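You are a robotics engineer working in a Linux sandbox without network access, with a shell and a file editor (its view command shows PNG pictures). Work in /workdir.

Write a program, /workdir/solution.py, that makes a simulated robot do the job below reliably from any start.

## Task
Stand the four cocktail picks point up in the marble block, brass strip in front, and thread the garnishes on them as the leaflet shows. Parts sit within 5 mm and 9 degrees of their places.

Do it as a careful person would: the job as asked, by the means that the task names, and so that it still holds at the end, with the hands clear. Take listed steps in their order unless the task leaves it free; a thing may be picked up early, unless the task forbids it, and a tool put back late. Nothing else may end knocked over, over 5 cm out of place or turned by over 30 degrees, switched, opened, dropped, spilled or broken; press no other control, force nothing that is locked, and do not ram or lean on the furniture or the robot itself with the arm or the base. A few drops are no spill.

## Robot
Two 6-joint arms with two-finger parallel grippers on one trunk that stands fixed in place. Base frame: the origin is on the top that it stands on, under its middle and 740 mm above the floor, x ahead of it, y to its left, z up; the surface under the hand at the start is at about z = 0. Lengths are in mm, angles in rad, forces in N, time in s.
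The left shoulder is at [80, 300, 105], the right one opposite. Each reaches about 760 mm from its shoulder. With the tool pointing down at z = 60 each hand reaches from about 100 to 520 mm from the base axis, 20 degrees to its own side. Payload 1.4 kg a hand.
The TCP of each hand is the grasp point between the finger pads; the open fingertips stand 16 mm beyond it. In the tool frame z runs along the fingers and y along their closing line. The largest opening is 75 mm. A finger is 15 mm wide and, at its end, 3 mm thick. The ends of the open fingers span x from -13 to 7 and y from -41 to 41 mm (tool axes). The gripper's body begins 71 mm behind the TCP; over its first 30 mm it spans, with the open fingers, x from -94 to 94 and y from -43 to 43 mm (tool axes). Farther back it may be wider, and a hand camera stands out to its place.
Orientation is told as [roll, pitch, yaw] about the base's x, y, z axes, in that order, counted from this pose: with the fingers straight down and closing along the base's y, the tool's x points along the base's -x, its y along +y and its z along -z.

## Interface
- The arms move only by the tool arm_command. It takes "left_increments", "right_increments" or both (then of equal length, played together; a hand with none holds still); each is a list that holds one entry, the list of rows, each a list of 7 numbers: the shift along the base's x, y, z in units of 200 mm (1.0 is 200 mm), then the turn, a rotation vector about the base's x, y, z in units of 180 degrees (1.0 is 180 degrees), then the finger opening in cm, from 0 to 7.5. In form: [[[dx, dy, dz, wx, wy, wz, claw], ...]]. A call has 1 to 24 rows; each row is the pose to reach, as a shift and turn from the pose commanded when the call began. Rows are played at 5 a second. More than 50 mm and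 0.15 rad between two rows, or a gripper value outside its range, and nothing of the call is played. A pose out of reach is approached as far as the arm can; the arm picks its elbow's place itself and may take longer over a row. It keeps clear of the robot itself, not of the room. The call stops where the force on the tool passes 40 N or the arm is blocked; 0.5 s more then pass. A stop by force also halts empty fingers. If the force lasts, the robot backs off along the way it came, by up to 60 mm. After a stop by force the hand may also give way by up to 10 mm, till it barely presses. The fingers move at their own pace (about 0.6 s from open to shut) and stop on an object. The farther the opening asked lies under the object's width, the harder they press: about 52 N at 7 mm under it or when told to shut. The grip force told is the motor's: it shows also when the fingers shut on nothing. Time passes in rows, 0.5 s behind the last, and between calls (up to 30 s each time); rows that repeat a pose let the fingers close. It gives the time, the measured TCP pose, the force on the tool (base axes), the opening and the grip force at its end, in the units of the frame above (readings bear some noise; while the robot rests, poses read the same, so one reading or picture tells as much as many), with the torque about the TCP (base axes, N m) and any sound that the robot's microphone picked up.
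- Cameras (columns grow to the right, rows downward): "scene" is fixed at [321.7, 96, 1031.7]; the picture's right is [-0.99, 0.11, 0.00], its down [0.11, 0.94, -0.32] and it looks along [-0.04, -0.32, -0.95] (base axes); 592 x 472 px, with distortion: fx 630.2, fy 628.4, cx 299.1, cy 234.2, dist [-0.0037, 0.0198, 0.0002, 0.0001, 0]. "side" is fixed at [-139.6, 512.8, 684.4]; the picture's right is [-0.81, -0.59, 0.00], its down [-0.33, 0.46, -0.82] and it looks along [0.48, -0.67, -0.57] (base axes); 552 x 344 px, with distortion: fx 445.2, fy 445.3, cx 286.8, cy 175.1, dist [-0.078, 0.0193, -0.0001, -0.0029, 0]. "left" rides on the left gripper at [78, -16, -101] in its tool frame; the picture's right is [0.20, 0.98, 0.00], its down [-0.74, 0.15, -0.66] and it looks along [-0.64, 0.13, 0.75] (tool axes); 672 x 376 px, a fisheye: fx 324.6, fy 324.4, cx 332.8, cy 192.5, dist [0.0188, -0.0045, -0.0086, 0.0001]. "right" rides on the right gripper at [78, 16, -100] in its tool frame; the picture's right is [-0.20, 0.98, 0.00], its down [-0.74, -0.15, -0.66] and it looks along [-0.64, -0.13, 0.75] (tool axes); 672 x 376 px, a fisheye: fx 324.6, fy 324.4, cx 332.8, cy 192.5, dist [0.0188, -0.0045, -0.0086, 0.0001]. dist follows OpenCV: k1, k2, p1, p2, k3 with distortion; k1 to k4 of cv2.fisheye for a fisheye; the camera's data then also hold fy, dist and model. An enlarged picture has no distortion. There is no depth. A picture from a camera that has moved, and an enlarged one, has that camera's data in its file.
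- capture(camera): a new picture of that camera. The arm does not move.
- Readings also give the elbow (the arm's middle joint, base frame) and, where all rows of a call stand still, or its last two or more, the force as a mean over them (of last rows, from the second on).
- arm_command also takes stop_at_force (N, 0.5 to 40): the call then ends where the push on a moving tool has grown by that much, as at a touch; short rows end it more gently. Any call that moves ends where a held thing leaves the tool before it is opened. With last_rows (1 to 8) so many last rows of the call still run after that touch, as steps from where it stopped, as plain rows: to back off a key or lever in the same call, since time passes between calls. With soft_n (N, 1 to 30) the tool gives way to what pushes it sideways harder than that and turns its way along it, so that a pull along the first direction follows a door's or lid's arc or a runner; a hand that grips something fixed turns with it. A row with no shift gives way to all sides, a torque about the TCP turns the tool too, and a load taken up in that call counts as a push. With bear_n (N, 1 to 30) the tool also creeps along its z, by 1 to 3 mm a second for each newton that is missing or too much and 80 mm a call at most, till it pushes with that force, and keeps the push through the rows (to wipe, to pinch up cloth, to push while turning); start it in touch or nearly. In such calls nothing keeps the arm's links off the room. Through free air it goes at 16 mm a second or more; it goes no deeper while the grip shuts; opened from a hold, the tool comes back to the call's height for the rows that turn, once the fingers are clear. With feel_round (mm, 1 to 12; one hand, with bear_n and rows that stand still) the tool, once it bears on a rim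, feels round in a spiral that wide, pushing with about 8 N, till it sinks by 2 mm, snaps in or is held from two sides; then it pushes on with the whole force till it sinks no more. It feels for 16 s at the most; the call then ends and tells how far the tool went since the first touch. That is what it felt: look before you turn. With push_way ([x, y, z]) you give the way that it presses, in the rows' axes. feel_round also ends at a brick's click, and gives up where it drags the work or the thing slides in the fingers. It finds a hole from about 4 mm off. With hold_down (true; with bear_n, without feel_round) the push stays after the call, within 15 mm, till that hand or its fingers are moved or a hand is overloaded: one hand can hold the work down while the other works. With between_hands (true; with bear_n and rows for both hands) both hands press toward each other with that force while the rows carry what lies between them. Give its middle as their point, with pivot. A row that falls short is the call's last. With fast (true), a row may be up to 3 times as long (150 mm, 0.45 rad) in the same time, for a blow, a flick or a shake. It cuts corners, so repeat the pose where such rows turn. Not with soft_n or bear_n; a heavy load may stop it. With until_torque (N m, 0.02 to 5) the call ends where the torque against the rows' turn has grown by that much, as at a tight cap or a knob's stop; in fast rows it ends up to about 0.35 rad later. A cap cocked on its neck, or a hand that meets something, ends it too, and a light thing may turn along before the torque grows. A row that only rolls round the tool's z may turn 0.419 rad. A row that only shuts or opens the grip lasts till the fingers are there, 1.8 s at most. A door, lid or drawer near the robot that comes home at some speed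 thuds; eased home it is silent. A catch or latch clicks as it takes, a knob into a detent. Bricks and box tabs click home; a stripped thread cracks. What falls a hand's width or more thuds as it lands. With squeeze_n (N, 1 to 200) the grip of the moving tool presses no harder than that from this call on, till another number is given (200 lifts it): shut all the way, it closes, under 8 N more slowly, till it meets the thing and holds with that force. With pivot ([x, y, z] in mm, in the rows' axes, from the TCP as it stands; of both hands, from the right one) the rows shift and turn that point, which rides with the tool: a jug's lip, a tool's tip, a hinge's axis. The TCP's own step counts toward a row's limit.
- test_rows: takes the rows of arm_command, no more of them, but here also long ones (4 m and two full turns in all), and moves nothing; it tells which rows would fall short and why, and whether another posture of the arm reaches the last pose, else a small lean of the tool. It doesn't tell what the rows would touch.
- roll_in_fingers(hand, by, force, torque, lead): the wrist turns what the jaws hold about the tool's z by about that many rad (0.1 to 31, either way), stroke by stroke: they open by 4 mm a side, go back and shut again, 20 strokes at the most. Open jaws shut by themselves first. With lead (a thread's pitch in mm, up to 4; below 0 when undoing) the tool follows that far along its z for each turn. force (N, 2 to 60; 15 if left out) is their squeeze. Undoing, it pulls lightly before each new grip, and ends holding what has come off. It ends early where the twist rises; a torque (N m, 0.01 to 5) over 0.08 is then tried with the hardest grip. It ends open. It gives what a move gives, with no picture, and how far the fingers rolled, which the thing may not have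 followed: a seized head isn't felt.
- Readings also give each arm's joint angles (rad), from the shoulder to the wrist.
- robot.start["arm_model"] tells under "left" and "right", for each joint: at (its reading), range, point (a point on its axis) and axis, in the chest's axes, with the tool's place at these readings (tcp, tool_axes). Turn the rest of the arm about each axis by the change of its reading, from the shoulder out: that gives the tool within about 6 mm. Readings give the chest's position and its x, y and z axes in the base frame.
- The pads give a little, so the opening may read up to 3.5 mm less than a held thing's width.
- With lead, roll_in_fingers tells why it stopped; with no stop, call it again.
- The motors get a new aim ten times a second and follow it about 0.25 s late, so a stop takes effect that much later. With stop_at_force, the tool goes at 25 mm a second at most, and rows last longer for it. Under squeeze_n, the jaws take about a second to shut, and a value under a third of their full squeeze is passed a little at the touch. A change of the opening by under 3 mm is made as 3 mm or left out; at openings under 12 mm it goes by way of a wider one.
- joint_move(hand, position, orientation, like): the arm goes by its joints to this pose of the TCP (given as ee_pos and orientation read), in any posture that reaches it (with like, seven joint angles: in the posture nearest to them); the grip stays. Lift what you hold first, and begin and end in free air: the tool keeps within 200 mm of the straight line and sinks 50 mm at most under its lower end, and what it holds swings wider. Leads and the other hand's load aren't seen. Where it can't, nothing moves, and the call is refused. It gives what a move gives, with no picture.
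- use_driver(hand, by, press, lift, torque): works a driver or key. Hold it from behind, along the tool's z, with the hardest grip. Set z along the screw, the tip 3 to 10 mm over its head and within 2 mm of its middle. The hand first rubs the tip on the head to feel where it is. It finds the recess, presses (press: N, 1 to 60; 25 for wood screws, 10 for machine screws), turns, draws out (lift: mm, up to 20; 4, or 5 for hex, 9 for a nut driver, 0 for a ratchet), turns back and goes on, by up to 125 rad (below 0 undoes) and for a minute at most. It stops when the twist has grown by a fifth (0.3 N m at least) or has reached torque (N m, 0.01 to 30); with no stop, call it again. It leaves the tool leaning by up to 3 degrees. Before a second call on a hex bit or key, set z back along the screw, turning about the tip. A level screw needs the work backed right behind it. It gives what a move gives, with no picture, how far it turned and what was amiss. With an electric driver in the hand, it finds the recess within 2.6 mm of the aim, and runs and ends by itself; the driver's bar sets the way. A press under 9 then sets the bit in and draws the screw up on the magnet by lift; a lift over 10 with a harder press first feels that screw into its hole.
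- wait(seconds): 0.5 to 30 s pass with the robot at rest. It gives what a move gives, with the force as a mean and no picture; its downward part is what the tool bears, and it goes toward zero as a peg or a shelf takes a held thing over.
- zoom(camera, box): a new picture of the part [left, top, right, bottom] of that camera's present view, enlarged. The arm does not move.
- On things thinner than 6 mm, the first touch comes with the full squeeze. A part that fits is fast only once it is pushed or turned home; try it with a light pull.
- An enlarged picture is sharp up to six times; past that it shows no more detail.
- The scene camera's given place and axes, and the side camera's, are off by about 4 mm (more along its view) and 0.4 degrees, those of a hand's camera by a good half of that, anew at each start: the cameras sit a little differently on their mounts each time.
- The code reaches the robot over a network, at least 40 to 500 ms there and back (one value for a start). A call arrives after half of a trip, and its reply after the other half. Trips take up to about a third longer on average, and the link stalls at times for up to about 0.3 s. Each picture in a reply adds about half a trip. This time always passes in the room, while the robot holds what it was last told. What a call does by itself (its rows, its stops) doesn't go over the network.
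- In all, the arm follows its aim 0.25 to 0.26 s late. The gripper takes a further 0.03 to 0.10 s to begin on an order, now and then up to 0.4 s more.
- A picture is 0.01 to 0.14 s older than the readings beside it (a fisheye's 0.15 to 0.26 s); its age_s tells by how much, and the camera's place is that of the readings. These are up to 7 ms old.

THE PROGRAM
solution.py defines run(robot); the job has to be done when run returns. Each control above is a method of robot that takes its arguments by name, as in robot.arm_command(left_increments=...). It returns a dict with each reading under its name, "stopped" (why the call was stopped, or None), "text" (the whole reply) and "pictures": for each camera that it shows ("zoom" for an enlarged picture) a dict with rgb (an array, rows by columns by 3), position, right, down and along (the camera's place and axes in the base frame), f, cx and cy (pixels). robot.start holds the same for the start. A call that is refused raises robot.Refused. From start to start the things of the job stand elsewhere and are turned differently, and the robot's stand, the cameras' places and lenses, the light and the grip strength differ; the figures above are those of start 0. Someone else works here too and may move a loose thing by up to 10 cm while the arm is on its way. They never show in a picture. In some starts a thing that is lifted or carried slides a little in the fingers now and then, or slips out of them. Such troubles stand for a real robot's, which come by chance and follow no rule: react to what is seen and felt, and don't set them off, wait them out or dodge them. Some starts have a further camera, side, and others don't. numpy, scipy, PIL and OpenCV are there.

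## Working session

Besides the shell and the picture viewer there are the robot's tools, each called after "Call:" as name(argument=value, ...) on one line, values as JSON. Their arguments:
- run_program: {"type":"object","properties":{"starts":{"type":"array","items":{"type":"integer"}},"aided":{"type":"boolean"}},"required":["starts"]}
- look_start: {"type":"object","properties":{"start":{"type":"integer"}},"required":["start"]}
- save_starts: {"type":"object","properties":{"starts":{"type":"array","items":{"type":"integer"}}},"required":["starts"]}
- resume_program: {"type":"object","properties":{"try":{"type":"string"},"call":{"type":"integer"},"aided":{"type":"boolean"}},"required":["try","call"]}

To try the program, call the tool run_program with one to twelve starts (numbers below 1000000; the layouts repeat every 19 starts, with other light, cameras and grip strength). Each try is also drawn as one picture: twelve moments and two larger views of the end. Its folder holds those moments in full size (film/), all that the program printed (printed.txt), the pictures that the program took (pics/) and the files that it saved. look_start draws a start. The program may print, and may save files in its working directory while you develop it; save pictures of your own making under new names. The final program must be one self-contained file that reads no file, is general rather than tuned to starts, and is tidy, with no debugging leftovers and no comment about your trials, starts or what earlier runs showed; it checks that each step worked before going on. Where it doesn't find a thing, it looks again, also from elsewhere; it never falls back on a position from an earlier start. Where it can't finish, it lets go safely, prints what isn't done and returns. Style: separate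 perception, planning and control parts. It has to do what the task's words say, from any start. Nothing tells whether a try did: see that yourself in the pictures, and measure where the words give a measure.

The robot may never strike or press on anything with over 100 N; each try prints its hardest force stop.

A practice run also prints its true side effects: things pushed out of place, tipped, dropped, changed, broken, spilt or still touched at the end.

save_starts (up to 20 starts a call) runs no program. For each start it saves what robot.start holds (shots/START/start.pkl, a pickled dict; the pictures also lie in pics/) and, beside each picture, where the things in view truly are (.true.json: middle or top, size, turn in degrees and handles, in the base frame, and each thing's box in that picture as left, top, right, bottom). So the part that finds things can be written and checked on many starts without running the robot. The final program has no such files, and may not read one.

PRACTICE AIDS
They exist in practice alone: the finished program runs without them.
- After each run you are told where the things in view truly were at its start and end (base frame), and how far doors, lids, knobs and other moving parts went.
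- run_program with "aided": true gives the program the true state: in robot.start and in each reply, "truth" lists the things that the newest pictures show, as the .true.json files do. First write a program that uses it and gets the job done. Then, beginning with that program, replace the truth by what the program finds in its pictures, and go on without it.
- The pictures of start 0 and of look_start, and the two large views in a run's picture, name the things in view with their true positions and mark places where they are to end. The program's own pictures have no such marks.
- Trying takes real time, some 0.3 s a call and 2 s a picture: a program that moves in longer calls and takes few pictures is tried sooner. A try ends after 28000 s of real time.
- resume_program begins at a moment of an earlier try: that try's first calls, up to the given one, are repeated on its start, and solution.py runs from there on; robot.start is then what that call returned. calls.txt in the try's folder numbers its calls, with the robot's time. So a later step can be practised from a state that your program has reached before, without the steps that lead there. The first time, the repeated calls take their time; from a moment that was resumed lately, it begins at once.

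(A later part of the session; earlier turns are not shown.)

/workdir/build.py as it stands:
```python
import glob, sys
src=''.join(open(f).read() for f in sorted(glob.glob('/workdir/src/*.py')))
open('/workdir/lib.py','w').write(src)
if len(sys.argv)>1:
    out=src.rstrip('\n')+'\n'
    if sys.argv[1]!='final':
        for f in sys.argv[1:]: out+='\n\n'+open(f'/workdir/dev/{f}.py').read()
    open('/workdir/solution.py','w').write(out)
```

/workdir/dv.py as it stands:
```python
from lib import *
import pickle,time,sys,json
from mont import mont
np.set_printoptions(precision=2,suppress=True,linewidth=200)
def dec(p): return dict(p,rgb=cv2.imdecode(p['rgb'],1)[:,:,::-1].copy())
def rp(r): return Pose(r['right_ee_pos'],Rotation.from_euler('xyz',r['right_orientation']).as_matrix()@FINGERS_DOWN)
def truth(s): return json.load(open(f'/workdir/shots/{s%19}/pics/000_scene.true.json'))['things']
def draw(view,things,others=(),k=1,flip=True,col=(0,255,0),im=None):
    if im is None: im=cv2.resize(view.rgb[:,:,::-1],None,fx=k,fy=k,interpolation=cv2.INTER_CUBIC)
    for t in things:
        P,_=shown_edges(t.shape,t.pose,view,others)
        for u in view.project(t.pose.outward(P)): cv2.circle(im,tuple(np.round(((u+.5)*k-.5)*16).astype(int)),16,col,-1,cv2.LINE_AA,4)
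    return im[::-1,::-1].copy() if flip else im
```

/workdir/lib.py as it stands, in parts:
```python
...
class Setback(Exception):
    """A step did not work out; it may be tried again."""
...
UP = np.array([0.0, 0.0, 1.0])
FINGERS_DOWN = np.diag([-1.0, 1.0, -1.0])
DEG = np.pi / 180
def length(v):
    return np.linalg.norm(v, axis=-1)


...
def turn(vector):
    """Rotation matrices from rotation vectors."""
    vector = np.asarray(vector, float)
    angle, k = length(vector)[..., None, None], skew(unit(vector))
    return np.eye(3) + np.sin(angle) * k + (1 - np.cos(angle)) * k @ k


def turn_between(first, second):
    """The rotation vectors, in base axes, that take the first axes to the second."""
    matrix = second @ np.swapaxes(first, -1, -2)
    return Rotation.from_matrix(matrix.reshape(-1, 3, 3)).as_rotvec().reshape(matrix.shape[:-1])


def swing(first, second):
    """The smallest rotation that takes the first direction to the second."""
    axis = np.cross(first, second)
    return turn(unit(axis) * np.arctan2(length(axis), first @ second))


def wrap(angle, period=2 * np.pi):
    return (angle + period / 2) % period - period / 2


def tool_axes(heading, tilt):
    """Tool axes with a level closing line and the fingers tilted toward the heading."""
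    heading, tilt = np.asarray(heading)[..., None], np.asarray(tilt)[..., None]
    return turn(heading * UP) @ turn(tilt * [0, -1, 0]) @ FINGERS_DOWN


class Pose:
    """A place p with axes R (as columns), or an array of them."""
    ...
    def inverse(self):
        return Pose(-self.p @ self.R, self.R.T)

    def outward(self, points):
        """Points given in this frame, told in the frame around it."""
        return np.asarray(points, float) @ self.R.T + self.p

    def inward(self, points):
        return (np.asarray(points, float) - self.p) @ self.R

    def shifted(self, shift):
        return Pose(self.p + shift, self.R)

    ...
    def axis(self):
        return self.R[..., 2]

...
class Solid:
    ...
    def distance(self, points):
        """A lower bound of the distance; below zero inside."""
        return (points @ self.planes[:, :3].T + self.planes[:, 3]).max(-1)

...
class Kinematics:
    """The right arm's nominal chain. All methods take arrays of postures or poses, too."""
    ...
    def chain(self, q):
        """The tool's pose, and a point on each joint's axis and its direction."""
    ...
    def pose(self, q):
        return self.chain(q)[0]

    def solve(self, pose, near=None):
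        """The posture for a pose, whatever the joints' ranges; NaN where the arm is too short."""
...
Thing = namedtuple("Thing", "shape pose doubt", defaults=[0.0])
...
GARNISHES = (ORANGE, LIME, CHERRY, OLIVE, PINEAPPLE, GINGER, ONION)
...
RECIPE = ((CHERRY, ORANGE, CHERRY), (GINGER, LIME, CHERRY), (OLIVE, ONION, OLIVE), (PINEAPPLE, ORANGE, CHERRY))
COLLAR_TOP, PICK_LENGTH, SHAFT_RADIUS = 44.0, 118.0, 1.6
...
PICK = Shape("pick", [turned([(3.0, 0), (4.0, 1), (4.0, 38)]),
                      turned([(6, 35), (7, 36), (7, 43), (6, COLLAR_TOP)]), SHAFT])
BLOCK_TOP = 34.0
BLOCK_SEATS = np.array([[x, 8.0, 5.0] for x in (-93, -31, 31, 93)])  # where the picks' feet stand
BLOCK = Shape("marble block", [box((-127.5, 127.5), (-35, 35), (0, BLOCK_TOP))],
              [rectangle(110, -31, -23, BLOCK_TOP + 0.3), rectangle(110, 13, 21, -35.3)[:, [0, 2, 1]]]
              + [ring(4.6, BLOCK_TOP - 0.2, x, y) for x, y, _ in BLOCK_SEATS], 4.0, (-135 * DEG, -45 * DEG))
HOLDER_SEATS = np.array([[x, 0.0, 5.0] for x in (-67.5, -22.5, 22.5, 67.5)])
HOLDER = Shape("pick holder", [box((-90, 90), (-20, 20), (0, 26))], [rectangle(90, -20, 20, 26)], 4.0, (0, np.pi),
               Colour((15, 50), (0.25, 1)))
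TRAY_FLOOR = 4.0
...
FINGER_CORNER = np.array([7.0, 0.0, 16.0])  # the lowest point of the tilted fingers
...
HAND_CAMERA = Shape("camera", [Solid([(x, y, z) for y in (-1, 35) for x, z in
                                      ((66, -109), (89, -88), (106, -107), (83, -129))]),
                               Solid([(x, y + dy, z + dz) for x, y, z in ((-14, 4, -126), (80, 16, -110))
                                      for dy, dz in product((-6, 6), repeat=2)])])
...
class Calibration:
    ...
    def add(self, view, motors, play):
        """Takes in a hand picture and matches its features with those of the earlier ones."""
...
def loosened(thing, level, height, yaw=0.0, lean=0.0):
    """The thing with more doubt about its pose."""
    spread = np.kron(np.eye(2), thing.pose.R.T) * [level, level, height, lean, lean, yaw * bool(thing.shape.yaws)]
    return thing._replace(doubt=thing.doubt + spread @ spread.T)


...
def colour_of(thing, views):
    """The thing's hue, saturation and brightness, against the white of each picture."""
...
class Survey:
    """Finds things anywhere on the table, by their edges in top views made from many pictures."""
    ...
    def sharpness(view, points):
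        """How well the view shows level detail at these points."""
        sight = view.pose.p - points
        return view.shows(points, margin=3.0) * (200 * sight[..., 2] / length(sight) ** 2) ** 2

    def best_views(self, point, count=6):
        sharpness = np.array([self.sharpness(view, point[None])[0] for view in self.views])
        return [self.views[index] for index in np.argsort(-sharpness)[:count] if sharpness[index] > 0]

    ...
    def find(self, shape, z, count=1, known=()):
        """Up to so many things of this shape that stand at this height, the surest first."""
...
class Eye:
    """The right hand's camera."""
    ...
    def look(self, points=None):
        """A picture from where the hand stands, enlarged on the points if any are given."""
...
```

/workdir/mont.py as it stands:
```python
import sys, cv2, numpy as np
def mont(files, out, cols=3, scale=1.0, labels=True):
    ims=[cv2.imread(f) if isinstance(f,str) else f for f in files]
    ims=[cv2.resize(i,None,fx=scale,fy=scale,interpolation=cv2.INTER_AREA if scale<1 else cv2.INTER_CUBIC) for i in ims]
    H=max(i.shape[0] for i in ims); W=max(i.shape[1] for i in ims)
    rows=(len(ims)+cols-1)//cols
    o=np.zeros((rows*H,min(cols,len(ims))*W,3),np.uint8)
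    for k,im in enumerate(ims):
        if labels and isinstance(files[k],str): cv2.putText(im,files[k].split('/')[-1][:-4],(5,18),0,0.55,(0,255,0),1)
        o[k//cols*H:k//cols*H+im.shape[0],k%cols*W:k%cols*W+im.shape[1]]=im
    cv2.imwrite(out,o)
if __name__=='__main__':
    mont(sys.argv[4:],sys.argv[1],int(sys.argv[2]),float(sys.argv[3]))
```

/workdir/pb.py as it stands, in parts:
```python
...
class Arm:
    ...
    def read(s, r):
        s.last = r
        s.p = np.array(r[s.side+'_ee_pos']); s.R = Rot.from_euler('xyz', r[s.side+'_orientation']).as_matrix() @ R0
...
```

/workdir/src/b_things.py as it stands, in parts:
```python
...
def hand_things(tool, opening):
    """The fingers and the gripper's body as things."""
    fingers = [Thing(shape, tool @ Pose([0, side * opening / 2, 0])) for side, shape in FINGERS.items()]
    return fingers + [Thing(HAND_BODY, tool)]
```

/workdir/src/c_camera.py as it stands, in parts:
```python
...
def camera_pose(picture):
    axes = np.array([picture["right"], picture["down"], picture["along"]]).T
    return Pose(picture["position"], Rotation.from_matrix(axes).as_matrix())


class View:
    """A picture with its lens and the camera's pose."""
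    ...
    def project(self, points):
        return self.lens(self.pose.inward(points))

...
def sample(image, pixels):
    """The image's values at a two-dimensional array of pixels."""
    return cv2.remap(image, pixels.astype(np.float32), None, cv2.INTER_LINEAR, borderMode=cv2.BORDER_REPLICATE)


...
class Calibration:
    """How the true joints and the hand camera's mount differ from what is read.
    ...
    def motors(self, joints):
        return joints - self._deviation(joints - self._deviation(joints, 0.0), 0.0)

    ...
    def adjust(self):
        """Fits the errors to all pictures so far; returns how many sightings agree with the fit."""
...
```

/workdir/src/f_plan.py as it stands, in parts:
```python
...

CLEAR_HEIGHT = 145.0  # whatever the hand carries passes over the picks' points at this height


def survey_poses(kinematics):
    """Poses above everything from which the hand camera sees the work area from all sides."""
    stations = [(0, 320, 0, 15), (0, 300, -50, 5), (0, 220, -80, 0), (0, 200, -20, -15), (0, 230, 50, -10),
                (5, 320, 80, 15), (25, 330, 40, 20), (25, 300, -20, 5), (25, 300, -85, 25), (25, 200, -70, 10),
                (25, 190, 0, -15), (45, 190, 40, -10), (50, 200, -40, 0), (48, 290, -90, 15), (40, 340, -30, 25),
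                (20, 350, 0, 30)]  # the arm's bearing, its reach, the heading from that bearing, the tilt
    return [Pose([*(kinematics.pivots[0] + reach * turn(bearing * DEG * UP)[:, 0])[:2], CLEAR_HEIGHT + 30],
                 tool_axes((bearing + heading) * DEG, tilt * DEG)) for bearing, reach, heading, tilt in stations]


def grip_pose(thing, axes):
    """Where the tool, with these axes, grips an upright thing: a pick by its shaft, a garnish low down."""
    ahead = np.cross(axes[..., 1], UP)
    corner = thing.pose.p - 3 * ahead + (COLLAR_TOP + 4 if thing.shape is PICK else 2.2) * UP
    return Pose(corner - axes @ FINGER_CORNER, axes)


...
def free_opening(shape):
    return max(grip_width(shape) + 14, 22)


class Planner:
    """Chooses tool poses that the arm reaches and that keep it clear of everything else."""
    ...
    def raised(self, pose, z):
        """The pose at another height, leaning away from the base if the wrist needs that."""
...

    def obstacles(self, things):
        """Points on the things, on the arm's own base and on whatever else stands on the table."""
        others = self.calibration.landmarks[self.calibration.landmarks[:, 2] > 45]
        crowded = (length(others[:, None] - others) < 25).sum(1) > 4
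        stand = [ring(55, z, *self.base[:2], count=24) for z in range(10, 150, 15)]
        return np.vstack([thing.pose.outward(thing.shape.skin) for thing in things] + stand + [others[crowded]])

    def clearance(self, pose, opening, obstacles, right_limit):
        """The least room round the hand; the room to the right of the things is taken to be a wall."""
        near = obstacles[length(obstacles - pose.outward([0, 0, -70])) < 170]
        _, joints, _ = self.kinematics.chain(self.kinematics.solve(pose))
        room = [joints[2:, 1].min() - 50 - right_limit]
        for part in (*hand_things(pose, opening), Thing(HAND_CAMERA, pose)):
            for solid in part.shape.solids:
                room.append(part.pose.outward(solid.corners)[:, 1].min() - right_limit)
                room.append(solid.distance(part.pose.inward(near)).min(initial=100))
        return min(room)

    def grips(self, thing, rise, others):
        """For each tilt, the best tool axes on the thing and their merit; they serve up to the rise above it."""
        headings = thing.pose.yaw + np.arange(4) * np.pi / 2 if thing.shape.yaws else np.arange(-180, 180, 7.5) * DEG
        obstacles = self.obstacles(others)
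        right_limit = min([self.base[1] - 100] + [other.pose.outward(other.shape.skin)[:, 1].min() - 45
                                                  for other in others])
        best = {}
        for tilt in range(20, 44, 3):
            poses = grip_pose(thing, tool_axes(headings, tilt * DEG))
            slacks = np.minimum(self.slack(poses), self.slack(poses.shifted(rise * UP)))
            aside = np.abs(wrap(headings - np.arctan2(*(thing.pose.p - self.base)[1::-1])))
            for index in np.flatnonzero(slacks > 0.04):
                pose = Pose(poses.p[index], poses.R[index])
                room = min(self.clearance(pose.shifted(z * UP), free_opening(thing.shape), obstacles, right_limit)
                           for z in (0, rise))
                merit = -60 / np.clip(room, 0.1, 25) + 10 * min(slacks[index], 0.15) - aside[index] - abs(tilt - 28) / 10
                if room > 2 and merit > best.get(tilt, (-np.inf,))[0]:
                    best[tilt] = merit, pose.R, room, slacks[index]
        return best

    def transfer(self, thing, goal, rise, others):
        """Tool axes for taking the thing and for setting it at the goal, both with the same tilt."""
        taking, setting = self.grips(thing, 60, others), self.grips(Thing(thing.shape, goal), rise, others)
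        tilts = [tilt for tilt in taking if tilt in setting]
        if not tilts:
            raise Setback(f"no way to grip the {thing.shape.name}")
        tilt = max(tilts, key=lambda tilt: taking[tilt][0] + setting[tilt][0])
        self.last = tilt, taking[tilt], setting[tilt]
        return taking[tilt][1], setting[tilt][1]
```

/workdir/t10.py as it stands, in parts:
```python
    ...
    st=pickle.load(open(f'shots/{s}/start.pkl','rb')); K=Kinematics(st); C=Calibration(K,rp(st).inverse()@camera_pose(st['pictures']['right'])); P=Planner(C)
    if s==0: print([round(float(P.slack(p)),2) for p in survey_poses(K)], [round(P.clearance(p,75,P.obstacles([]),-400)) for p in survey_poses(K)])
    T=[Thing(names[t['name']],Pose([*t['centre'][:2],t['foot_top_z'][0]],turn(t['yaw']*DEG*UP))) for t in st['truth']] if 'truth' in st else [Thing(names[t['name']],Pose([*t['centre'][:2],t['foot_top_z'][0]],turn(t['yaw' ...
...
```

```bash
cd /workdir && python3 - <<'E'
s=open('src/f_plan.py').read()
a=s.index('def survey_poses'); b=s.index('def grip_pose')
s=s[:a]+s[b:]
s=s.replace('''    def obstacles(self, things):''','''    def survey_poses(self):
        """Poses above everything from which the hand camera sees the work area from all sides."""
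        return [self.raised(Pose(self.base + reach * turn(bearing * DEG * UP)[:, 0],
                                 tool_axes((bearing + heading) * DEG, tilt * DEG)), CLEAR_HEIGHT + 20)
                for bearing, reach, heading, tilt in SURVEY_STATIONS]

    def obstacles(self, things):''')
s=s.replace('''points at this height
''','''points at this height
SURVEY_STATIONS = [  # the arm's bearing and reach, the hand's heading from that bearing, and its tilt
    (0, 330, 0, 15), (8, 330, -45, 5), (10, 240, -45, 0), (10, 230, -90, -10), (5, 170, -15, 0), (20, 170, 80, -10),
    (15, 300, 85, 10), (25, 330, 40, 20), (25, 270, -10, 0), (25, 300, -90, 20), (30, 190, -85, 10), (35, 160, -10, 0),
    (45, 180, 45, 0), (60, 190, -65, 0), (48, 290, -90, 10), (40, 340, -35, 20), (20, 350, 0, 30)]
''')
a=s.index('    def clearance'); 
s=s[:a]+'''    def clearance(self, pose, opening, obstacles, right_limit):
        """The least room round the hand; beyond the right limit there may be a wall."""
        near, room = obstacles[length(obstacles - pose.outward([0, 0, -70])) < 170], AMPLE_ROOM
        for part in (*hand_things(pose, opening), Thing(HAND_CAMERA, pose)):
            points = part.pose.inward(near)
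            points = points[part.shape.bounds.distance(points) < room]
            for solid in part.shape.solids:
                wall = part.pose.outward(solid.corners)[:, 1].min() - right_limit
                room = solid.distance(points).min(initial=min(room, wall))
        return room

    def grips(self, thing, rise, others):
        """For each tilt, the best tool axes on the thing and their merit; they serve up to the rise above it."""
        headings = thing.pose.yaw + np.arange(4) * np.pi / 2 if thing.shape.yaws else np.arange(-180, 180, 7.5) * DEG
        aside = np.abs(wrap(headings - np.arctan2(*(thing.pose.p - self.base)[1::-1])))
        obstacles, opening = self.obstacles(others), free_opening(thing.shape)
        right_limit = min(self.base[1] - 105, *(other.pose.outward(other.shape.skin)[:, 1].min() - 45
                                                for other in (thing, *others)))
        best = {}
        for tilt in range(20, 44, 3):
            poses = grip_pose(thing, tool_axes(headings, tilt * DEG)).shifted([[0 * UP], [rise * UP]])
            postures = self.kinematics.solve(poses)
            slack = self.kinematics.slack(self.calibration.motors(postures)).min(0)
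            arm_room = self.kinematics.chain(postures)[1][..., 2:, 1].min((0, 2)) - LINK_RADIUS - right_limit
            ease = 10 * np.minimum(slack, 0.15) - aside - abs(tilt - 28) / 10
            for index in np.argsort(-ease):
                if slack[index] > 0.04 and ease[index] > best.get(tilt, [-np.inf])[0]:
                    room = min(arm_room[index], *(self.clearance(Pose(p, poses.R[index]), opening, obstacles, right_limit)
                                                  for p in poses.p[:, index]))
                    merit = ease[index] + 3 * (1 - AMPLE_ROOM / max(room, 1))
                    if room > 2 and merit > best.get(tilt, [-np.inf])[0]:
                        best[tilt] = merit, poses.R[index], room, slack[index]
        return best

    def transfer(self, thing, goal, rise, others):
        """Tool axes for taking the thing and for setting it at the goal, both with the same tilt."""
        beside = [other for other in others if length((other.pose.p - goal.p)[:2]) > 10]
        taking, setting = self.grips(thing, 45, others), self.grips(Thing(thing.shape, goal), rise, beside)
        tilts = [tilt for tilt in taking if tilt in setting]
        if not tilts:
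            raise Setback(f"no way to grip the {thing.shape.name}")
        tilt = max(tilts, key=lambda tilt: taking[tilt][0] + setting[tilt][0])
        self.last = tilt, taking[tilt], setting[tilt]
        return taking[tilt][1], setting[tilt][1]


'''
s=s.replace('SURVEY_STATIONS = [','AMPLE_ROOM, LINK_RADIUS = 15.0, 50.0\nSURVEY_STATIONS = [')
open('src/f_plan.py','w').write(s)
E
python3 build.py; sed -i 's/survey_poses(K)/P.survey_poses()/g' t10.py; python3 t10.py '[0,1,2,5]'
cat > t11.py <<'E'
from dv import *
st=pickle.load(open(f'shots/0/start.pkl','rb')); K=Kinematics(st); C=Calibration(K,rp(st).inverse()@camera_pose(st['pictures']['right'])); P=Planner(C)
g=np.stack(np.meshgrid(np.arange(550,90,-50),np.arange(100,-620,-60),[15.],indexing='ij'),-1)[:,:,0]; n=0
for p in P.survey_poses():
    v=View(st['pictures']['right'],p@C.mount); v.screens=hand_things(p,75); n=n+(Survey.sharpness(v,g)>0.2)
    print(round(np.arccos(-p.axis[2])/DEG),round(K.chain(K.solve(p))[1][2:,1].min()),end='; ')
print(); print(n)
E
python3 t11.py
```

```text
[0.3, 0.07, 0.06, 0.04, 0.06, 0.06, 0.06, 0.31, 0.05, 0.05, 0.05, 0.05, 0.06, 0.06, 0.05, 0.33, 0.63] [15, 15, 15, 3, 15, 15, 15, 15, 15, 15, 15, 15, 15, 15, 15, 15, 15]
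0 6 pic t29 h-105/30 r10/15 | pic t20 h-15/22 r15/15 | pic t20 h-37/15 r13/15 | pic t29 h-52/7 r15/15 | che t29 h22/7 r15/15 | can t29 h2/-1 r15/15 | oli t29 h30/15 r15/15 | pin t29 h92/-1 r15/15 | ora t29 h15/52 r15/15 | lim t29 h45/60 r15/15 | pea t29 h37/15 r15/15 | ora t29 h45/7 r15/15 | che t29 h45/22 r15/15 | che t29 h-7/7 r15/15 | oli t29 h60/15 r15/15
1 6 pic t20 h-22/45 r13/15 | pic t20 h-7/37 r14/15 | pic t20 h-7/30 r14/15 | pic t29 h45/22 r15/15 | che t29 h97/15 r15/15 | can t32 h94/7 r15/14 | oli t29 h45/22 r15/15 | pin t29 h94/7 r15/15 | ora t29 h37/60 r15/15 | lim t29 h15/67 r15/15 | pea t29 h60/30 r15/15 | ora t29 h60/15 r15/15 | che t29 h60/30 r15/15 | che t29 h142/60 r15/15 | oli t29 h75/30 r15/15
2 6 pic t29 h-90/30 r11/15 | pic t29 h-90/22 r11/15 | pic t29 h-90/15 r11/15 | pic t29 h-15/7 r15/15 | che t29 h30/15 r15/15 | can t29 h4/5 r15/15 | oli t29 h30/15 r15/15 | pin t29 h94/5 r15/15 | ora t29 h15/60 r15/15 | lim t26 h52/60 r15/15 | pea t29 h37/15 r15/15 | ora t29 h45/7 r15/14 | che t29 h52/30 r15/15 | che t26 h-7/15 r15/15 | oli t29 h67/15 r15/15
5 6 pic t29 h-90/22 r11/15 | pic t29 h-90/15 r11/15 | pic t29 h-97/7 r12/15 | pic t29 h-22/-0 r15/15 | che t29 h-7/7 r15/15 | can t23 h2/1 r14/15 | oli t29 h7/7 r15/15 | pin t29 h2/1 r15/15 | ora t29 h-7/-7 r15/15 | lim t29 h-7/67 r15/15 | pea t29 h15/7 r15/15 | ora t29 h30/7 r15/15 | che t29 h30/22 r15/15 | che t29 h-45/7 r15/15 | oli t29 h52/7 r15/15
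15 -300; 5 -292; 0 -299; 10 -336; 2 -301; 12 -352; 10 -284; 20 -280; 0 -274; 20 -279; 10 -328; 2 -328; 2 -335; 2 -333; 10 -271; 20 -262; 30 -294; 
[[ 0  0  0  0  0  0  1  0  0  0  0  0]
 [ 0  0  0  1  2  4  4  2  0  0  0  0]
 [ 0  0  0  1  5  8  4  4  1  0  0  0]
 [ 0  2  2  5  7  7  5  5  1  1  0  0]
 [ 1  1  3  4  8 10  8  5  3  1  0  0]
 [ 0  0  1  3  7 12  8  6  4  0  1  0]
 [ 0  0  2  5  7 10  7  6  6  1  0  0]
 [ 0  1  1  3  5  9  7  4  3  1  0  0]
 [ 0  1  2  3  4  6  5  4  2  1  0  0]
 [ 0  0  1  1  1  5  4  2  0  1  0  0]]
```

```bash
cd /workdir && cat > src/g_arm.py <<'E'
# ======================================================================================
# Control
# ======================================================================================

def read_pose(reply):
    return Pose(reply["right_ee_pos"], Rotation.from_euler("xyz", reply["right_orientation"]).as_matrix() @ FINGERS_DOWN)


class Arm:
    """Moves the right arm. Poses are true ones; the calibration turns them into what the motors are told."""

    TRAIL = np.array([5, 11, 8, 6, 5, 5]) * 1e-3  # how far a moving joint stays behind its aim
    ROW_SHIFT, ROW_TURN = 45.0, 0.135

    def __init__(self, robot, calibration):
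        self.robot, self.calibration, self.kinematics = robot, calibration, calibration.kinematics
        self.motors, self.play = np.array(robot.start["right_joint angles"])[Kinematics.JOINTS], np.zeros(6)
        self._read(robot.start)
        self.aim, self.claw = self.motors, min(self.opening, 75.0)

    @property
    def joints(self):
        return self.calibration.joints(self.motors, self.play)

    @property
    def tool(self):
        return self.kinematics.pose(self.joints)

    def note(self, reading):
        """Takes in the tool's pose as the motors tell it."""
        motors = self.kinematics.solve(reading, self.motors)
        self.play = np.clip(self.play + (motors - self.motors) / Calibration.PLAY, -1, 1)
        self.motors = motors

    def _read(self, reply):
        self.note(read_pose(reply))
        self.opening = reply["right_opening"]

    def _play_rows(self, aims, **options):
        """Gives the motors these aims, one a row. Tells whether all were played."""
        for first in range(0, len(aims), 24):
            start, poses = self.kinematics.pose(self.aim), self.kinematics.pose(np.array(aims[first:first + 24]))
            rows = np.c_[(poses.p - start.p) / 200, turn_between(start.R, poses.R) / np.pi,
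                         np.full(len(poses.p), self.claw / 10)]
            reply = self.robot.arm_command(right_increments=[rows.tolist()], **options)
            self._read(reply)
            if reply["stopped"] or "out of reach" in reply["text"]:
                self.aim = self.motors
                return False
            self.aim = aims[first:first + 24][-1]
        return True

    def _follow(self, postures, **options):
        """Goes through the postures, with each moving joint's aim ahead by as much as it trails."""
        offset = self.motors - self.calibration.motors(self.joints)
        aims, lead, last = [self.aim], self.aim - self.motors, self.motors
        for motors in self.calibration.motors(postures) + offset:
            share = np.clip((np.abs(motors - self.motors) - 0.002) / 0.006, 0, 1)
            share = np.minimum(share, np.abs(motors - last) / 0.002)
            lead, last = lead + share * (np.sign(motors - last) * self.TRAIL - lead), motors
            aim = np.clip(motors + lead, self.kinematics.low + 0.005, self.kinematics.high - 0.005)
            before, after = self.kinematics.pose(aims[-1]), self.kinematics.pose(aim)
            rows = max(length(after.p - before.p) / self.ROW_SHIFT, length(turn_between(before.R, after.R)) / self.ROW_TURN)
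            aims.extend(np.linspace(aims[-1], aim, int(rows) + 2)[1:])
        return self._play_rows(aims[1:] + aims[-1:], **options)

    def _line(self, start, pose, step):
        """The postures on the straight way from the start posture to the pose."""
        first = self.kinematics.pose(start)
        rotation = turn_between(first.R, pose.R)
        shares = np.linspace(0, 1, int(max(length(pose.p - first.p) / step, length(rotation) / 0.1)) + 2)[1:, None]
        postures = self.kinematics.solve(Pose(first.p + shares * (pose.p - first.p), turn(shares * rotation) @ first.R), start)
        if self.kinematics.slack(self.calibration.motors(postures)).min() < -0.03:
            raise Setback("the way is out of reach")
        return postures

    def _arc(self, start, pose):
        """The postures on a way by the joints to the pose, which nowhere sinks under both ends."""
        end, first = self.kinematics.solve(pose), self.kinematics.pose(start)
        rows = max(length(pose.p - first.p) / 28, length(turn_between(first.R, pose.R)) / 0.09)
        shares = (1 - np.cos(np.linspace(0, np.pi, int(rows) + 2)[1:, None])) / 2
        postures = start + shares * (end - start)
        for _ in range(3):
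            tools, pivots, axes = self.kinematics.chain(postures)
            rise = np.cross(axes[:, 1], tools.p - pivots[:, 1])[:, 2]
            postures[:, 1] += (min(first.p[2], pose.p[2]) - tools.p[:, 2]).clip(0) / rise
        return postures

    def travel(self, above, below=None):
        """Swings over to a pose, and goes straight down from there if a second one is given."""
        postures = self._arc(self.joints, above)
        if below is not None:
            postures = np.vstack([postures, self._line(postures[-1], below, 20)])
        if not self._follow(postures):
            raise Setback("the arm was stopped on its way")

    def glide(self, pose, step=12.0, **options):
        """Goes straight to the pose. Tells whether nothing stopped it."""
        return self._follow(self._line(self.joints, pose, step), **options)

    def settle(self, pose, point=FINGER_CORNER, level=0.6, height=1.2):
        """Corrects the aim till a point that rides on the tool is where the pose would have it."""
        for _ in range(8):
            miss = pose.outward(point) - self.tool.outward(point)
            if length(miss[:2]) < level and abs(miss[2]) < height:
                return True
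            way, lead = self.kinematics.solve(pose, self.joints) - self.joints, self.aim - self.motors
            against = (way * lead < 0) & (np.abs(way) > 0.0025)
            aim = self.motors + np.where(against, 0, lead) + 0.8 * way.clip(-0.02, 0.02)
            self._play_rows([np.clip(aim, self.kinematics.low + 0.005, self.kinematics.high - 0.005)] * 2)
        return False

    def fingers(self, opening, **options):
        self.claw = opening
        self._play_rows([self.aim] * 5, **options)


E
cat > src/h_job.py <<'E'
# ======================================================================================
# The job
# ======================================================================================

SEEN = 0.35  # the share of a thing's edges that must show for it to count as seen


def corners(*things):
    return np.vstack([thing.pose.outward(thing.shape.bounds.corners) for thing in things])


class Job:
    def __init__(self, robot):
        mount = read_pose(robot.start).inverse() @ camera_pose(robot.start["pictures"]["right"])
        self.calibration = Calibration(Kinematics(robot.start), mount)
        self.arm = Arm(robot, self.calibration)
        self.eye, self.planner = Eye(robot, self.arm), Planner(self.calibration)
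        self.block = self.holder = self.held = None
        self.loose, self.stacks = [], [[] for _ in RECIPE]

    def things(self, without=None):
        things = [self.block, self.holder, *self.loose, *sum(self.stacks, [])]
        return [thing for thing in things if thing is not None and thing is not without]

    def rise(self):
        below = 20 if self.held is None else 5 - (self.arm.tool.R @ self.held.pose.p)[2] + 10
        if self.arm.tool.p[2] < CLEAR_HEIGHT + below - 5:
            self.arm.glide(self.planner.raised(self.arm.tool, CLEAR_HEIGHT + below), 20)

    def go_over(self, pose):
        self.rise()
        self.arm.travel(self.planner.raised(pose, max(self.arm.tool.p[2], pose.p[2])), pose)

    def survey(self):
        self.arm.glide(self.planner.raised(self.arm.tool, self.arm.tool.p[2] + 25))
        self.rise()
        self.arm.claw = 14
        views = []
        for pose in self.planner.survey_poses():
            self.arm.travel(pose)
            views.append(self.eye.look())
            self.calibration.add(views[-1], views[-1].motors, views[-1].play)
        print("calibration", self.calibration.adjust())
        for view in views:
            self.eye.locate(view)
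        survey = Survey(views)
        self.block, = survey.find(BLOCK, 0.0)
        self.holder, = survey.find(HOLDER, 0.0, 1, self.things())
        for shape in GARNISHES:
            self.loose += survey.find(shape, TRAY_FLOOR, sum(RECIPE, ()).count(shape), self.things())
        for seat in self.holder.pose.outward(HOLDER_SEATS):
            pick, support = measure(loosened(Thing(PICK, Pose(seat)), 1.5, 1.5), survey.best_views(seat + 40 * UP), [self.holder])
            self.loose.append(pick)

    def remeasure(self, thing, level, height, others):
        points = corners(thing)
        if thing.shape is PICK:
            points[:, 2] = points[:, 2].clip(20, 90)
        view = self.eye.look(points)
        found, support = measure(loosened(thing, level, height, 0.03, 0.005), [view], others)
        if support < SEEN:
            raise Setback(f"the {thing.shape.name} is not where it was")
        return found

    def take(self, thing, axes):
        others = self.things(without=thing)
        self.loose = [other for other in self.loose if other is not thing]
        self.rise()
        self.arm.claw = free_opening(thing.shape)
        self.go_over(grip_pose(thing, axes).shifted(45 * UP))
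        thing = self.remeasure(thing, 2.0, 1.0, others)
        self.arm.glide(grip_pose(thing, axes).shifted(4 * UP))
        thing = self.remeasure(thing, 0.5, 0.5, others)
        self.arm.glide(grip_pose(thing, axes))
        self.arm.settle(grip_pose(thing, axes), level=1.0, height=1.0)
        self.arm.fingers(0, squeeze_n=30 if thing.shape is PICK else 5)
        pose = self.arm.tool.inverse() @ thing.pose
        self.held = thing._replace(pose=Pose(pose.p * [1, 0, 1], pose.R))
        self.check_hand(self.eye.look(self.arm.tool.outward(corners(self.held))), others)
        self.arm.glide(self.arm.tool.shifted(35 * UP))
        self.check_hand(self.eye.look(self.arm.tool.outward(corners(self.held))), others)

    def check_hand(self, view, others):
        thing = loosened(self.held._replace(pose=view.tool @ self.held.pose), 0.7, 0.7, 0.02, 0.02)
        thing, support = measure(thing, [view], others)
        if support < SEEN * 0.7:
            raise Setback(f"the {thing.shape.name} is not in the fingers as it was")
        self.held = thing._replace(pose=view.tool.inverse() @ thing.pose)
        return thing

    def goal(self, seat):
        stack = self.stacks[seat]
        if not stack:
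            return self.block.pose @ Pose(BLOCK_SEATS[seat])
        height = COLLAR_TOP + sum(thing.shape.height for thing in stack[1:])
        return Pose(stack[0].pose.outward(height * UP), self.block.pose.R)

    def carrying(self, axes, place):
        """The tool's pose, near these axes, that has the held thing upright with its foot at the place."""
        axes = swing(axes @ self.held.pose.axis, UP) @ axes
        return Pose(place - axes @ self.held.pose.p, axes)

    def mouth(self, seat):
        stack = self.stacks[seat]
        return stack[0].pose.outward(PICK_LENGTH * UP) if stack else self.block.pose.outward([*BLOCK_SEATS[seat, :2], BLOCK_TOP])

    def check_seat(self, seat, level):
        stack = self.stacks[seat]
        foot = self.arm.tool.outward(self.held.pose.p)
        view = self.eye.look(np.array([foot + 45 * UP, self.mouth(seat) - (60 if stack else 10) * UP]))
        held = self.check_hand(view, [self.block])
        target, support = measure(loosened(stack[0] if stack else self.block, level, level, 0.002, 0.002 * level), [view], [held, *stack[1:]] + [self.block] * bool(stack))
        if support < SEEN * 0.7:
            raise Setback(f"the {target.shape.name} is not where it was")
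        if stack:
            stack[0] = target
        else:
            self.block = target

    def put(self, seat, axes):
        arm, shape = self.arm, self.held.shape
        self.go_over(self.carrying(axes, self.mouth(seat) + 16 * UP))
        self.check_seat(seat, 1.5)
        arm.glide(self.carrying(axes, self.mouth(seat) + 5 * UP))
        arm.settle(self.carrying(axes, self.mouth(seat) + 4 * UP), self.held.pose.p, height=2)
        self.check_seat(seat, 0.4)
        arm.settle(self.carrying(axes, self.mouth(seat) + 3 * UP), self.held.pose.p, height=2)
        arm.glide(self.carrying(axes, self.mouth(seat) - 12 * UP), 5)
        self.check_seat(seat, 0.4)
        arm.glide(self.carrying(axes, self.goal(seat).p + 1 * UP), 8, stop_at_force=12)
        placed = self.check_hand(self.eye.look(arm.tool.outward(corners(self.held))), [self.block])
        arm.fingers(free_opening(shape) - 2)
        self.held = None
        placed = self.remeasure(Thing(shape, self.goal(seat)), 1.5, 1.5, self.things())
        self.stacks[seat].append(placed)
        arm.glide(self.planner.raised(arm.tool, CLEAR_HEIGHT), 15)

    def move(self, shape, seat):
        thing = max((thing for thing in self.loose if thing.shape is shape), key=lambda thing: thing.pose.p[0])
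        goal = self.goal(seat)
        taking, setting = self.planner.transfer(thing, goal, 85 if shape is PICK else 140 - goal.p[2], self.things(without=thing))
        self.take(thing, taking)
        self.put(seat, setting)

    def run(self):
        self.survey()
        for layer in [(PICK,) * 4, *zip(*RECIPE)]:
            for seat, shape in enumerate(layer):
                self.move(shape, seat)


def run(robot):
    Job(robot).run()
E
cat > dev/log.py <<'E'
import pickle, time, traceback
np.set_printoptions(precision=1, suppress=True, linewidth=200)
LOG = []; VIEWS = {}; NOTE = []; JOB = []; CALLS = [0]
def note(*a): NOTE.append(f'{CALLS[0]} ' + ' '.join(str(x) for x in a))
class Rec:
    def __init__(s, robot):
        s.r = robot; s.start = robot.start; s.Refused = robot.Refused; s.truth = None
        LOG.append(('start', {}, {k: v for k, v in robot.start.items()}))
    def __getattr__(s, n):
        def f(**k):
            r = getattr(s.r, n)(**k); CALLS[0] += 1
            LOG.append((n, k, {a: b for a, b in r.items() if a != 'pictures'}))
            if r.get('pictures'): s.truth = r.get('truth')
            if r.get('stopped'): note('STOPPED', r['stopped'])
            extra = [l for l in r['text'].split('\n') if not l.startswith(('clock', 'left', 'right_', 'chest', 'right joints allow', 'truth'))]
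            if extra and n == 'arm_command': note('TEXT', ' / '.join(extra)[:300])
            return r
        return f
def plain(t): return (t.shape.name, t.pose.p, t.pose.R, t.doubt)
def _wrap():
    global measure
    init = View.__init__
    def vinit(self, picture, pose=None):
        init(self, picture, pose); self.n = CALLS[0]
        VIEWS[self.n] = dict(picture=dict(picture, rgb=cv2.imencode('.png', picture['rgb'][:, :, ::-1])[1]), truth=JOB[0].truth)
    View.__init__ = vinit
    loc = Eye.locate
    def locate(self, view):
        loc(self, view); VIEWS[view.n].update(motors=view.motors, play=view.play, opening=view.opening, tool=(view.tool.p, view.tool.R), pose=(view.pose.p, view.pose.R))
    Eye.locate = locate
    m = measure
    def measure(thing, views, others=(), **k):
        out, su = m(thing, views, others, **k)
        LOG.append(('measure', dict(before=plain(thing), views=[v.n for v in views], others=[plain(o) for o in others], by=traceback.extract_stack()[-2].name), dict(after=plain(out), support=su)))
        if len(views) == 1 or su > 0.3:
            H = turn(views[0].tool.yaw * UP) if views else np.eye(3)
            note('  fit', traceback.extract_stack()[-2].name, thing.shape.name, f'{su:.2f}', out.pose.p, 'd', (out.pose.p - thing.pose.p) @ H, 'lean', (out.pose.axis @ H)[:2] / DEG)
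        return out, su
    for name in ('glide', 'settle', 'travel', 'fingers'):
        def mk(name, f):
            def g(self, *a, **k):
                c = CALLS[0]; r = f(self, *a, **k); last = [l for l in LOG if l[0] == 'arm_command'][-1][2]
                if name == 'fingers': note(' fingers', a, k, '->', self.opening, last['right_grasp_force'])
                else:
                    pose = [x for x in a if isinstance(x, Pose)][-1]; H = turn(pose.yaw * UP)
                    pt = JOB[1].held.pose.p if JOB[1].held else FINGER_CORNER
                    note(' ' + name, CALLS[0] - c, r, pose.outward(pt), 'err', (self.tool.outward(pt) - pose.outward(pt)) @ H, 'F', last['right_force'], 'op', self.opening)
                return r
            return g
        setattr(Arm, name, mk(name, getattr(Arm, name)))
    ji = Job.__init__
    def jinit(self, robot): JOB.append(self); ji(self, robot)
    Job.__init__ = jinit
    tr = Planner.transfer
    def transfer(self, thing, *a):
        r = tr(self, thing, *a); note('== PLAN', thing.shape.name, thing.pose.p, 'tilt', round(np.arccos(-r[0][2, 2]) / DEG), [round(Pose(0, x).yaw / DEG) for x in r[:2]]); return r
    Planner.transfer = transfer
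    si = Setback.__init__
    def sinit(self, *a): si(self, *a); note('SETBACK', *a)
    Setback.__init__ = sinit
_wrap()
_run = run
def run(robot):
    JOB.append(Rec(robot)); t = time.time(); c = time.process_time()
    try: _run(JOB[0])
    except Exception: note(traceback.format_exc()); print(traceback.format_exc()[-400:])
    finally:
        pickle.dump(dict(log=LOG, views=VIEWS, errors=JOB[1].calibration.errors, landmarks=JOB[1].calibration.landmarks), open('log.pkl', 'wb'))
        open('notes.txt', 'w').write('\n'.join(NOTE) + '\n')
        print('calls', CALLS[0], 'real', round(time.time() - t), 'cpu', round(time.process_time() - c), 'setbacks', [n for n in NOTE if 'SETBACK' in n][:6])
E
python3 build.py log && df -h /workdir | tail -1 && du -sh runs
```

```text
/dev/vda        252G  1.7G   80G   3% /
250M	runs
```

Call:
run_program(starts=[0,13], aided=true)

```text
start 0: the program ran to its end; ended at 73 s after 37 calls; force stops 0; side effects: none; picture: runs/008_start0/film.png
truly, at the start (base frame, mm): marble pick block middle [470.0, -148.0, 17.0], turned -91.0 degrees; steel cocktail pick middle [200.0, -327.0, 64.0], turned -113.0 degrees; red cherry middle [286.0, -181.0, 14.0], turned -88.0 degrees; orange wheel middle [344.0, -227.0, 8.0], turned -88.0 degrees; red cherry middle [282.0, -71.0, 14.0], turned -88.0 degrees; steel cocktail pick middle [241.0, -345.0, 64.0], turned -113.0 degrees; candied ginger middle [279.0, -238.0, 11.0], turned -88.0 degrees; lime wheel middle [226.0, -128.0, 8.0], turned -88.0 degrees; red cherry middle [229.0, -240.0, 14.0], turned -88.0 degrees; steel cocktail pick middle [283.0, -363.0, 64.0], turned -113.0 degrees; green olive middle [222.0, -16.0, 16.0], turned -88.0 degrees; pearl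 onion middle [289.0, -126.0, 13.0], turned -88.0 degrees; green olive middle [347.0, -154.0, 16.0], turned -88.0 degrees; steel cocktail pick middle [324.0, -380.0, 64.0], turned -113.0 degrees; pineapple cube middle [272.0, -14.0, 13.0], turned -88.0 degrees; orange wheel middle [337.0, -21.0, 8.0], turned -88.0 degrees
truly, at the end (base frame, mm): marble pick block middle [470.0, -148.0, 17.0], turned -91.0 degrees; steel cocktail pick middle [200.0, -327.0, 64.0], turned -113.0 degrees; red cherry middle [286.0, -181.0, 14.0], turned -88.0 degrees; orange wheel middle [344.0, -227.0, 8.0], turned -88.0 degrees; red cherry middle [282.0, -71.0, 14.0], turned -88.0 degrees; steel cocktail pick middle [241.0, -345.0, 64.0], turned -113.0 degrees; candied ginger middle [279.0, -238.0, 11.0], turned -88.0 degrees; lime wheel middle [226.0, -128.0, 8.0], turned -88.0 degrees; red cherry middle [229.0, -240.0, 14.0], turned -88.0 degrees; steel cocktail pick middle [283.0, -363.0, 64.0], turned -113.0 degrees; green olive middle [222.0, -16.0, 16.0], turned -88.0 degrees; pearl onion middle [289.0, -126.0, 13.0], turned -88.0 degrees; green olive middle [347.0, -154.0, 16.0], turned -88.0 degrees; steel cocktail pick middle [324.0, -380.0, 64.0], turned -113.0 degrees; pineapple cube middle [272.0, -14.0, 13.0], turned -88.0 degrees; orange wheel middle [337.0, -21.0, 8.0], turned -88.0 degrees
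calibration 3920
ne 1208, in run
    try: _run(JOB[0])
         ~~~~^^^^^^^^
  File "solution.py", line 1141, in run
    Job(robot).run()
    ~~~~~~~~~~~~~~^^
  File "solution.py", line 1134, in run
    self.survey()
    ~~~~~~~~~~~^^
  File "solution.py", line 1036, in survey
    self.holder, = survey.find(HOLDER, 0.0, 1, self.things())
    ^^^^^^^^^^^^
ValueError: not enough values to unpack (expected 1, got 0)

calls 37 real 68 cpu 11 setbacks []

start 13: the program ran to its end; ended at 67 s after 37 calls; force stops 0; side effects: none; picture: runs/008_start13/film.png
truly, at the start (base frame, mm): marble pick block middle [384.0, -96.0, 17.0], turned -92.0 degrees; steel cocktail pick middle [272.0, -316.0, 64.0], turned -102.0 degrees; red cherry middle [201.0, -127.0, 14.0], turned -95.0 degrees; orange wheel middle [253.0, -179.0, 8.0], turned -95.0 degrees; red cherry middle [210.0, -17.0, 14.0], turned -95.0 degrees; steel cocktail pick middle [316.0, -325.0, 64.0], turned -102.0 degrees; candied ginger middle [188.0, -183.0, 11.0], turned -95.0 degrees; lime wheel middle [148.0, -67.0, 8.0], turned -95.0 degrees; red cherry middle [138.0, -178.0, 14.0], turned -95.0 degrees; steel cocktail pick middle [360.0, -335.0, 64.0], turned -102.0 degrees; green olive middle [158.0, 45.0, 16.0], turned -95.0 degrees; pearl onion middle [211.0, -72.0, 13.0], turned -95.0 degrees; green olive middle [265.0, -107.0, 16.0], turned -95.0 degrees; steel cocktail pick middle [404.0, -344.0, 64.0], turned -102.0 degrees; pineapple cube middle [207.0, 40.0, 13.0], turned -95.0 degrees; orange wheel middle [271.0, 26.0, 8.0], turned -95.0 degrees
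truly, at the end (base frame, mm): marble pick block middle [384.0, -96.0, 17.0], turned -92.0 degrees; steel cocktail pick middle [272.0, -316.0, 64.0], turned -102.0 degrees; red cherry middle [201.0, -127.0, 14.0], turned -95.0 degrees; orange wheel middle [253.0, -179.0, 8.0], turned -95.0 degrees; red cherry middle [210.0, -17.0, 14.0], turned -95.0 degrees; steel cocktail pick middle [316.0, -325.0, 64.0], turned -102.0 degrees; candied ginger middle [188.0, -183.0, 11.0], turned -95.0 degrees; lime wheel middle [148.0, -67.0, 8.0], turned -95.0 degrees; red cherry middle [138.0, -178.0, 14.0], turned -95.0 degrees; steel cocktail pick middle [360.0, -335.0, 64.0], turned -102.0 degrees; green olive middle [158.0, 45.0, 16.0], turned -95.0 degrees; pearl onion middle [211.0, -72.0, 13.0], turned -95.0 degrees; green olive middle [265.0, -107.0, 16.0], turned -95.0 degrees; steel cocktail pick middle [404.0, -344.0, 64.0], turned -102.0 degrees; pineapple cube middle [207.0, 40.0, 13.0], turned -95.0 degrees; orange wheel middle [271.0, 26.0, 8.0], turned -95.0 degrees
calibration 4234
ne 1208, in run
    try: _run(JOB[0])
         ~~~~^^^^^^^^
  File "solution.py", line 1141, in run
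    Job(robot).run()
    ~~~~~~~~~~~~~~^^
  File "solution.py", line 1134, in run
    self.survey()
    ~~~~~~~~~~~^^
  File "solution.py", line 1036, in survey
    self.holder, = survey.find(HOLDER, 0.0, 1, self.things())
    ^^^^^^^^^^^^
ValueError: not enough values to unpack (expected 1, got 0)

calls 37 real 64 cpu 11 setbacks []
```

```bash
cd /workdir && cat >> dv.py <<'E'
SH={s.name:s for s in (*GARNISHES,PICK,BLOCK,HOLDER)}
def thing(t): return Thing(SH[t[0]],Pose(t[1],t[2]),t[3])
class Run:
    def __init__(s,name):
        s.name=name; D=pickle.load(open(f'/workdir/runs/{name}/log.pkl','rb')); s.D=D; s.log=D['log']; s.start=s.log[0][2]; s._v={}
        s.fits=[(k,r) for n,k,r in s.log if n=='measure']
        s.K=Kinematics(s.start); s.C=Calibration(s.K,rp(s.start).inverse()@camera_pose(s.start['pictures']['right'])); s.C.errors=D['errors']; s.C.landmarks=D['landmarks']
    def view(s,n):
        if n not in s._v:
            if len(s._v)>30: s._v.pop(next(iter(s._v)))
            d=s.D['views'][n]; v=View(dec(d['picture']),Pose(*d['pose']) if 'pose' in d else None); v.n=n; v.truth=d['truth']
            if 'tool' in d: v.tool=Pose(*d['tool']); v.opening=d['opening']; v.screens=hand_things(v.tool,v.opening); v.motors=d['motors']; v.play=d['play']
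            s._v[n]=v
        return s._v[n]
    def survey(s,lo=0,hi=45): return [s.view(n) for n,d in s.D['views'].items() if 'pose' in d and d['picture'].get('model')=='fisheye' and lo<=n<hi]
def ortho(v,o,ex,ey,nx,ny):
    g=np.asarray(o,float)+np.arange(nx)[None,:,None]*np.asarray(ex,float)+np.arange(ny)[:,None,None]*np.asarray(ey,float)
    return sample(v.rgb[:,:,::-1].copy(),v.project(g)), Survey.sharpness(v,g)
def mosaic(V,*a):
    t=0;w=1e-3
    for v in V: i,k=ortho(v,*a); t=t+i*k[...,None]**2; w=w+k[...,None]**2
    return (t/w).astype(np.uint8)
E
cat > t12.py <<'E'
from dv import *
ims=[]
for name in ('008_start0','008_start13'):
    r=Run(name); V=r.survey(); sv=Survey(V); sv.find(HOLDER,0)
    for t,s in sv.found: print(s,t.pose.p,t.pose.yaw/DEG,colour_of(t,sv.best_views(t.pose.p)))
    P=sv.found[0][0].pose
    ims.append(mosaic(V,P.outward([-110,40,26]),P.R[:,0]/5,-P.R[:,1]/5,1100,400))
mont(ims,'v/a.png',1,1)
mont([draw(v,[]) for v in V],'v/b.png',4,0.5)
E
python3 t12.py
```

```text
0.22293172697765082 [ 428.22 -152.48    0.46] 88.44879399844443 [43.73  0.29  0.64]
0.18685672862163977 [ 428.39 -137.56    0.24] 87.91584473957518 [43.23  0.29  0.66]
0.11846575359224984 [ 425.39 -167.52   -0.27] 87.40622184254549 [38.43  0.2   0.61]
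0.10499284559578291 [ 425.29 -177.38   -1.3 ] 87.73204792281996 [39.7   0.23  0.62]
0.33532814302667435 [ 338.59 -329.53    0.76] 167.77606231692135 [39.69  0.41  0.68]
```

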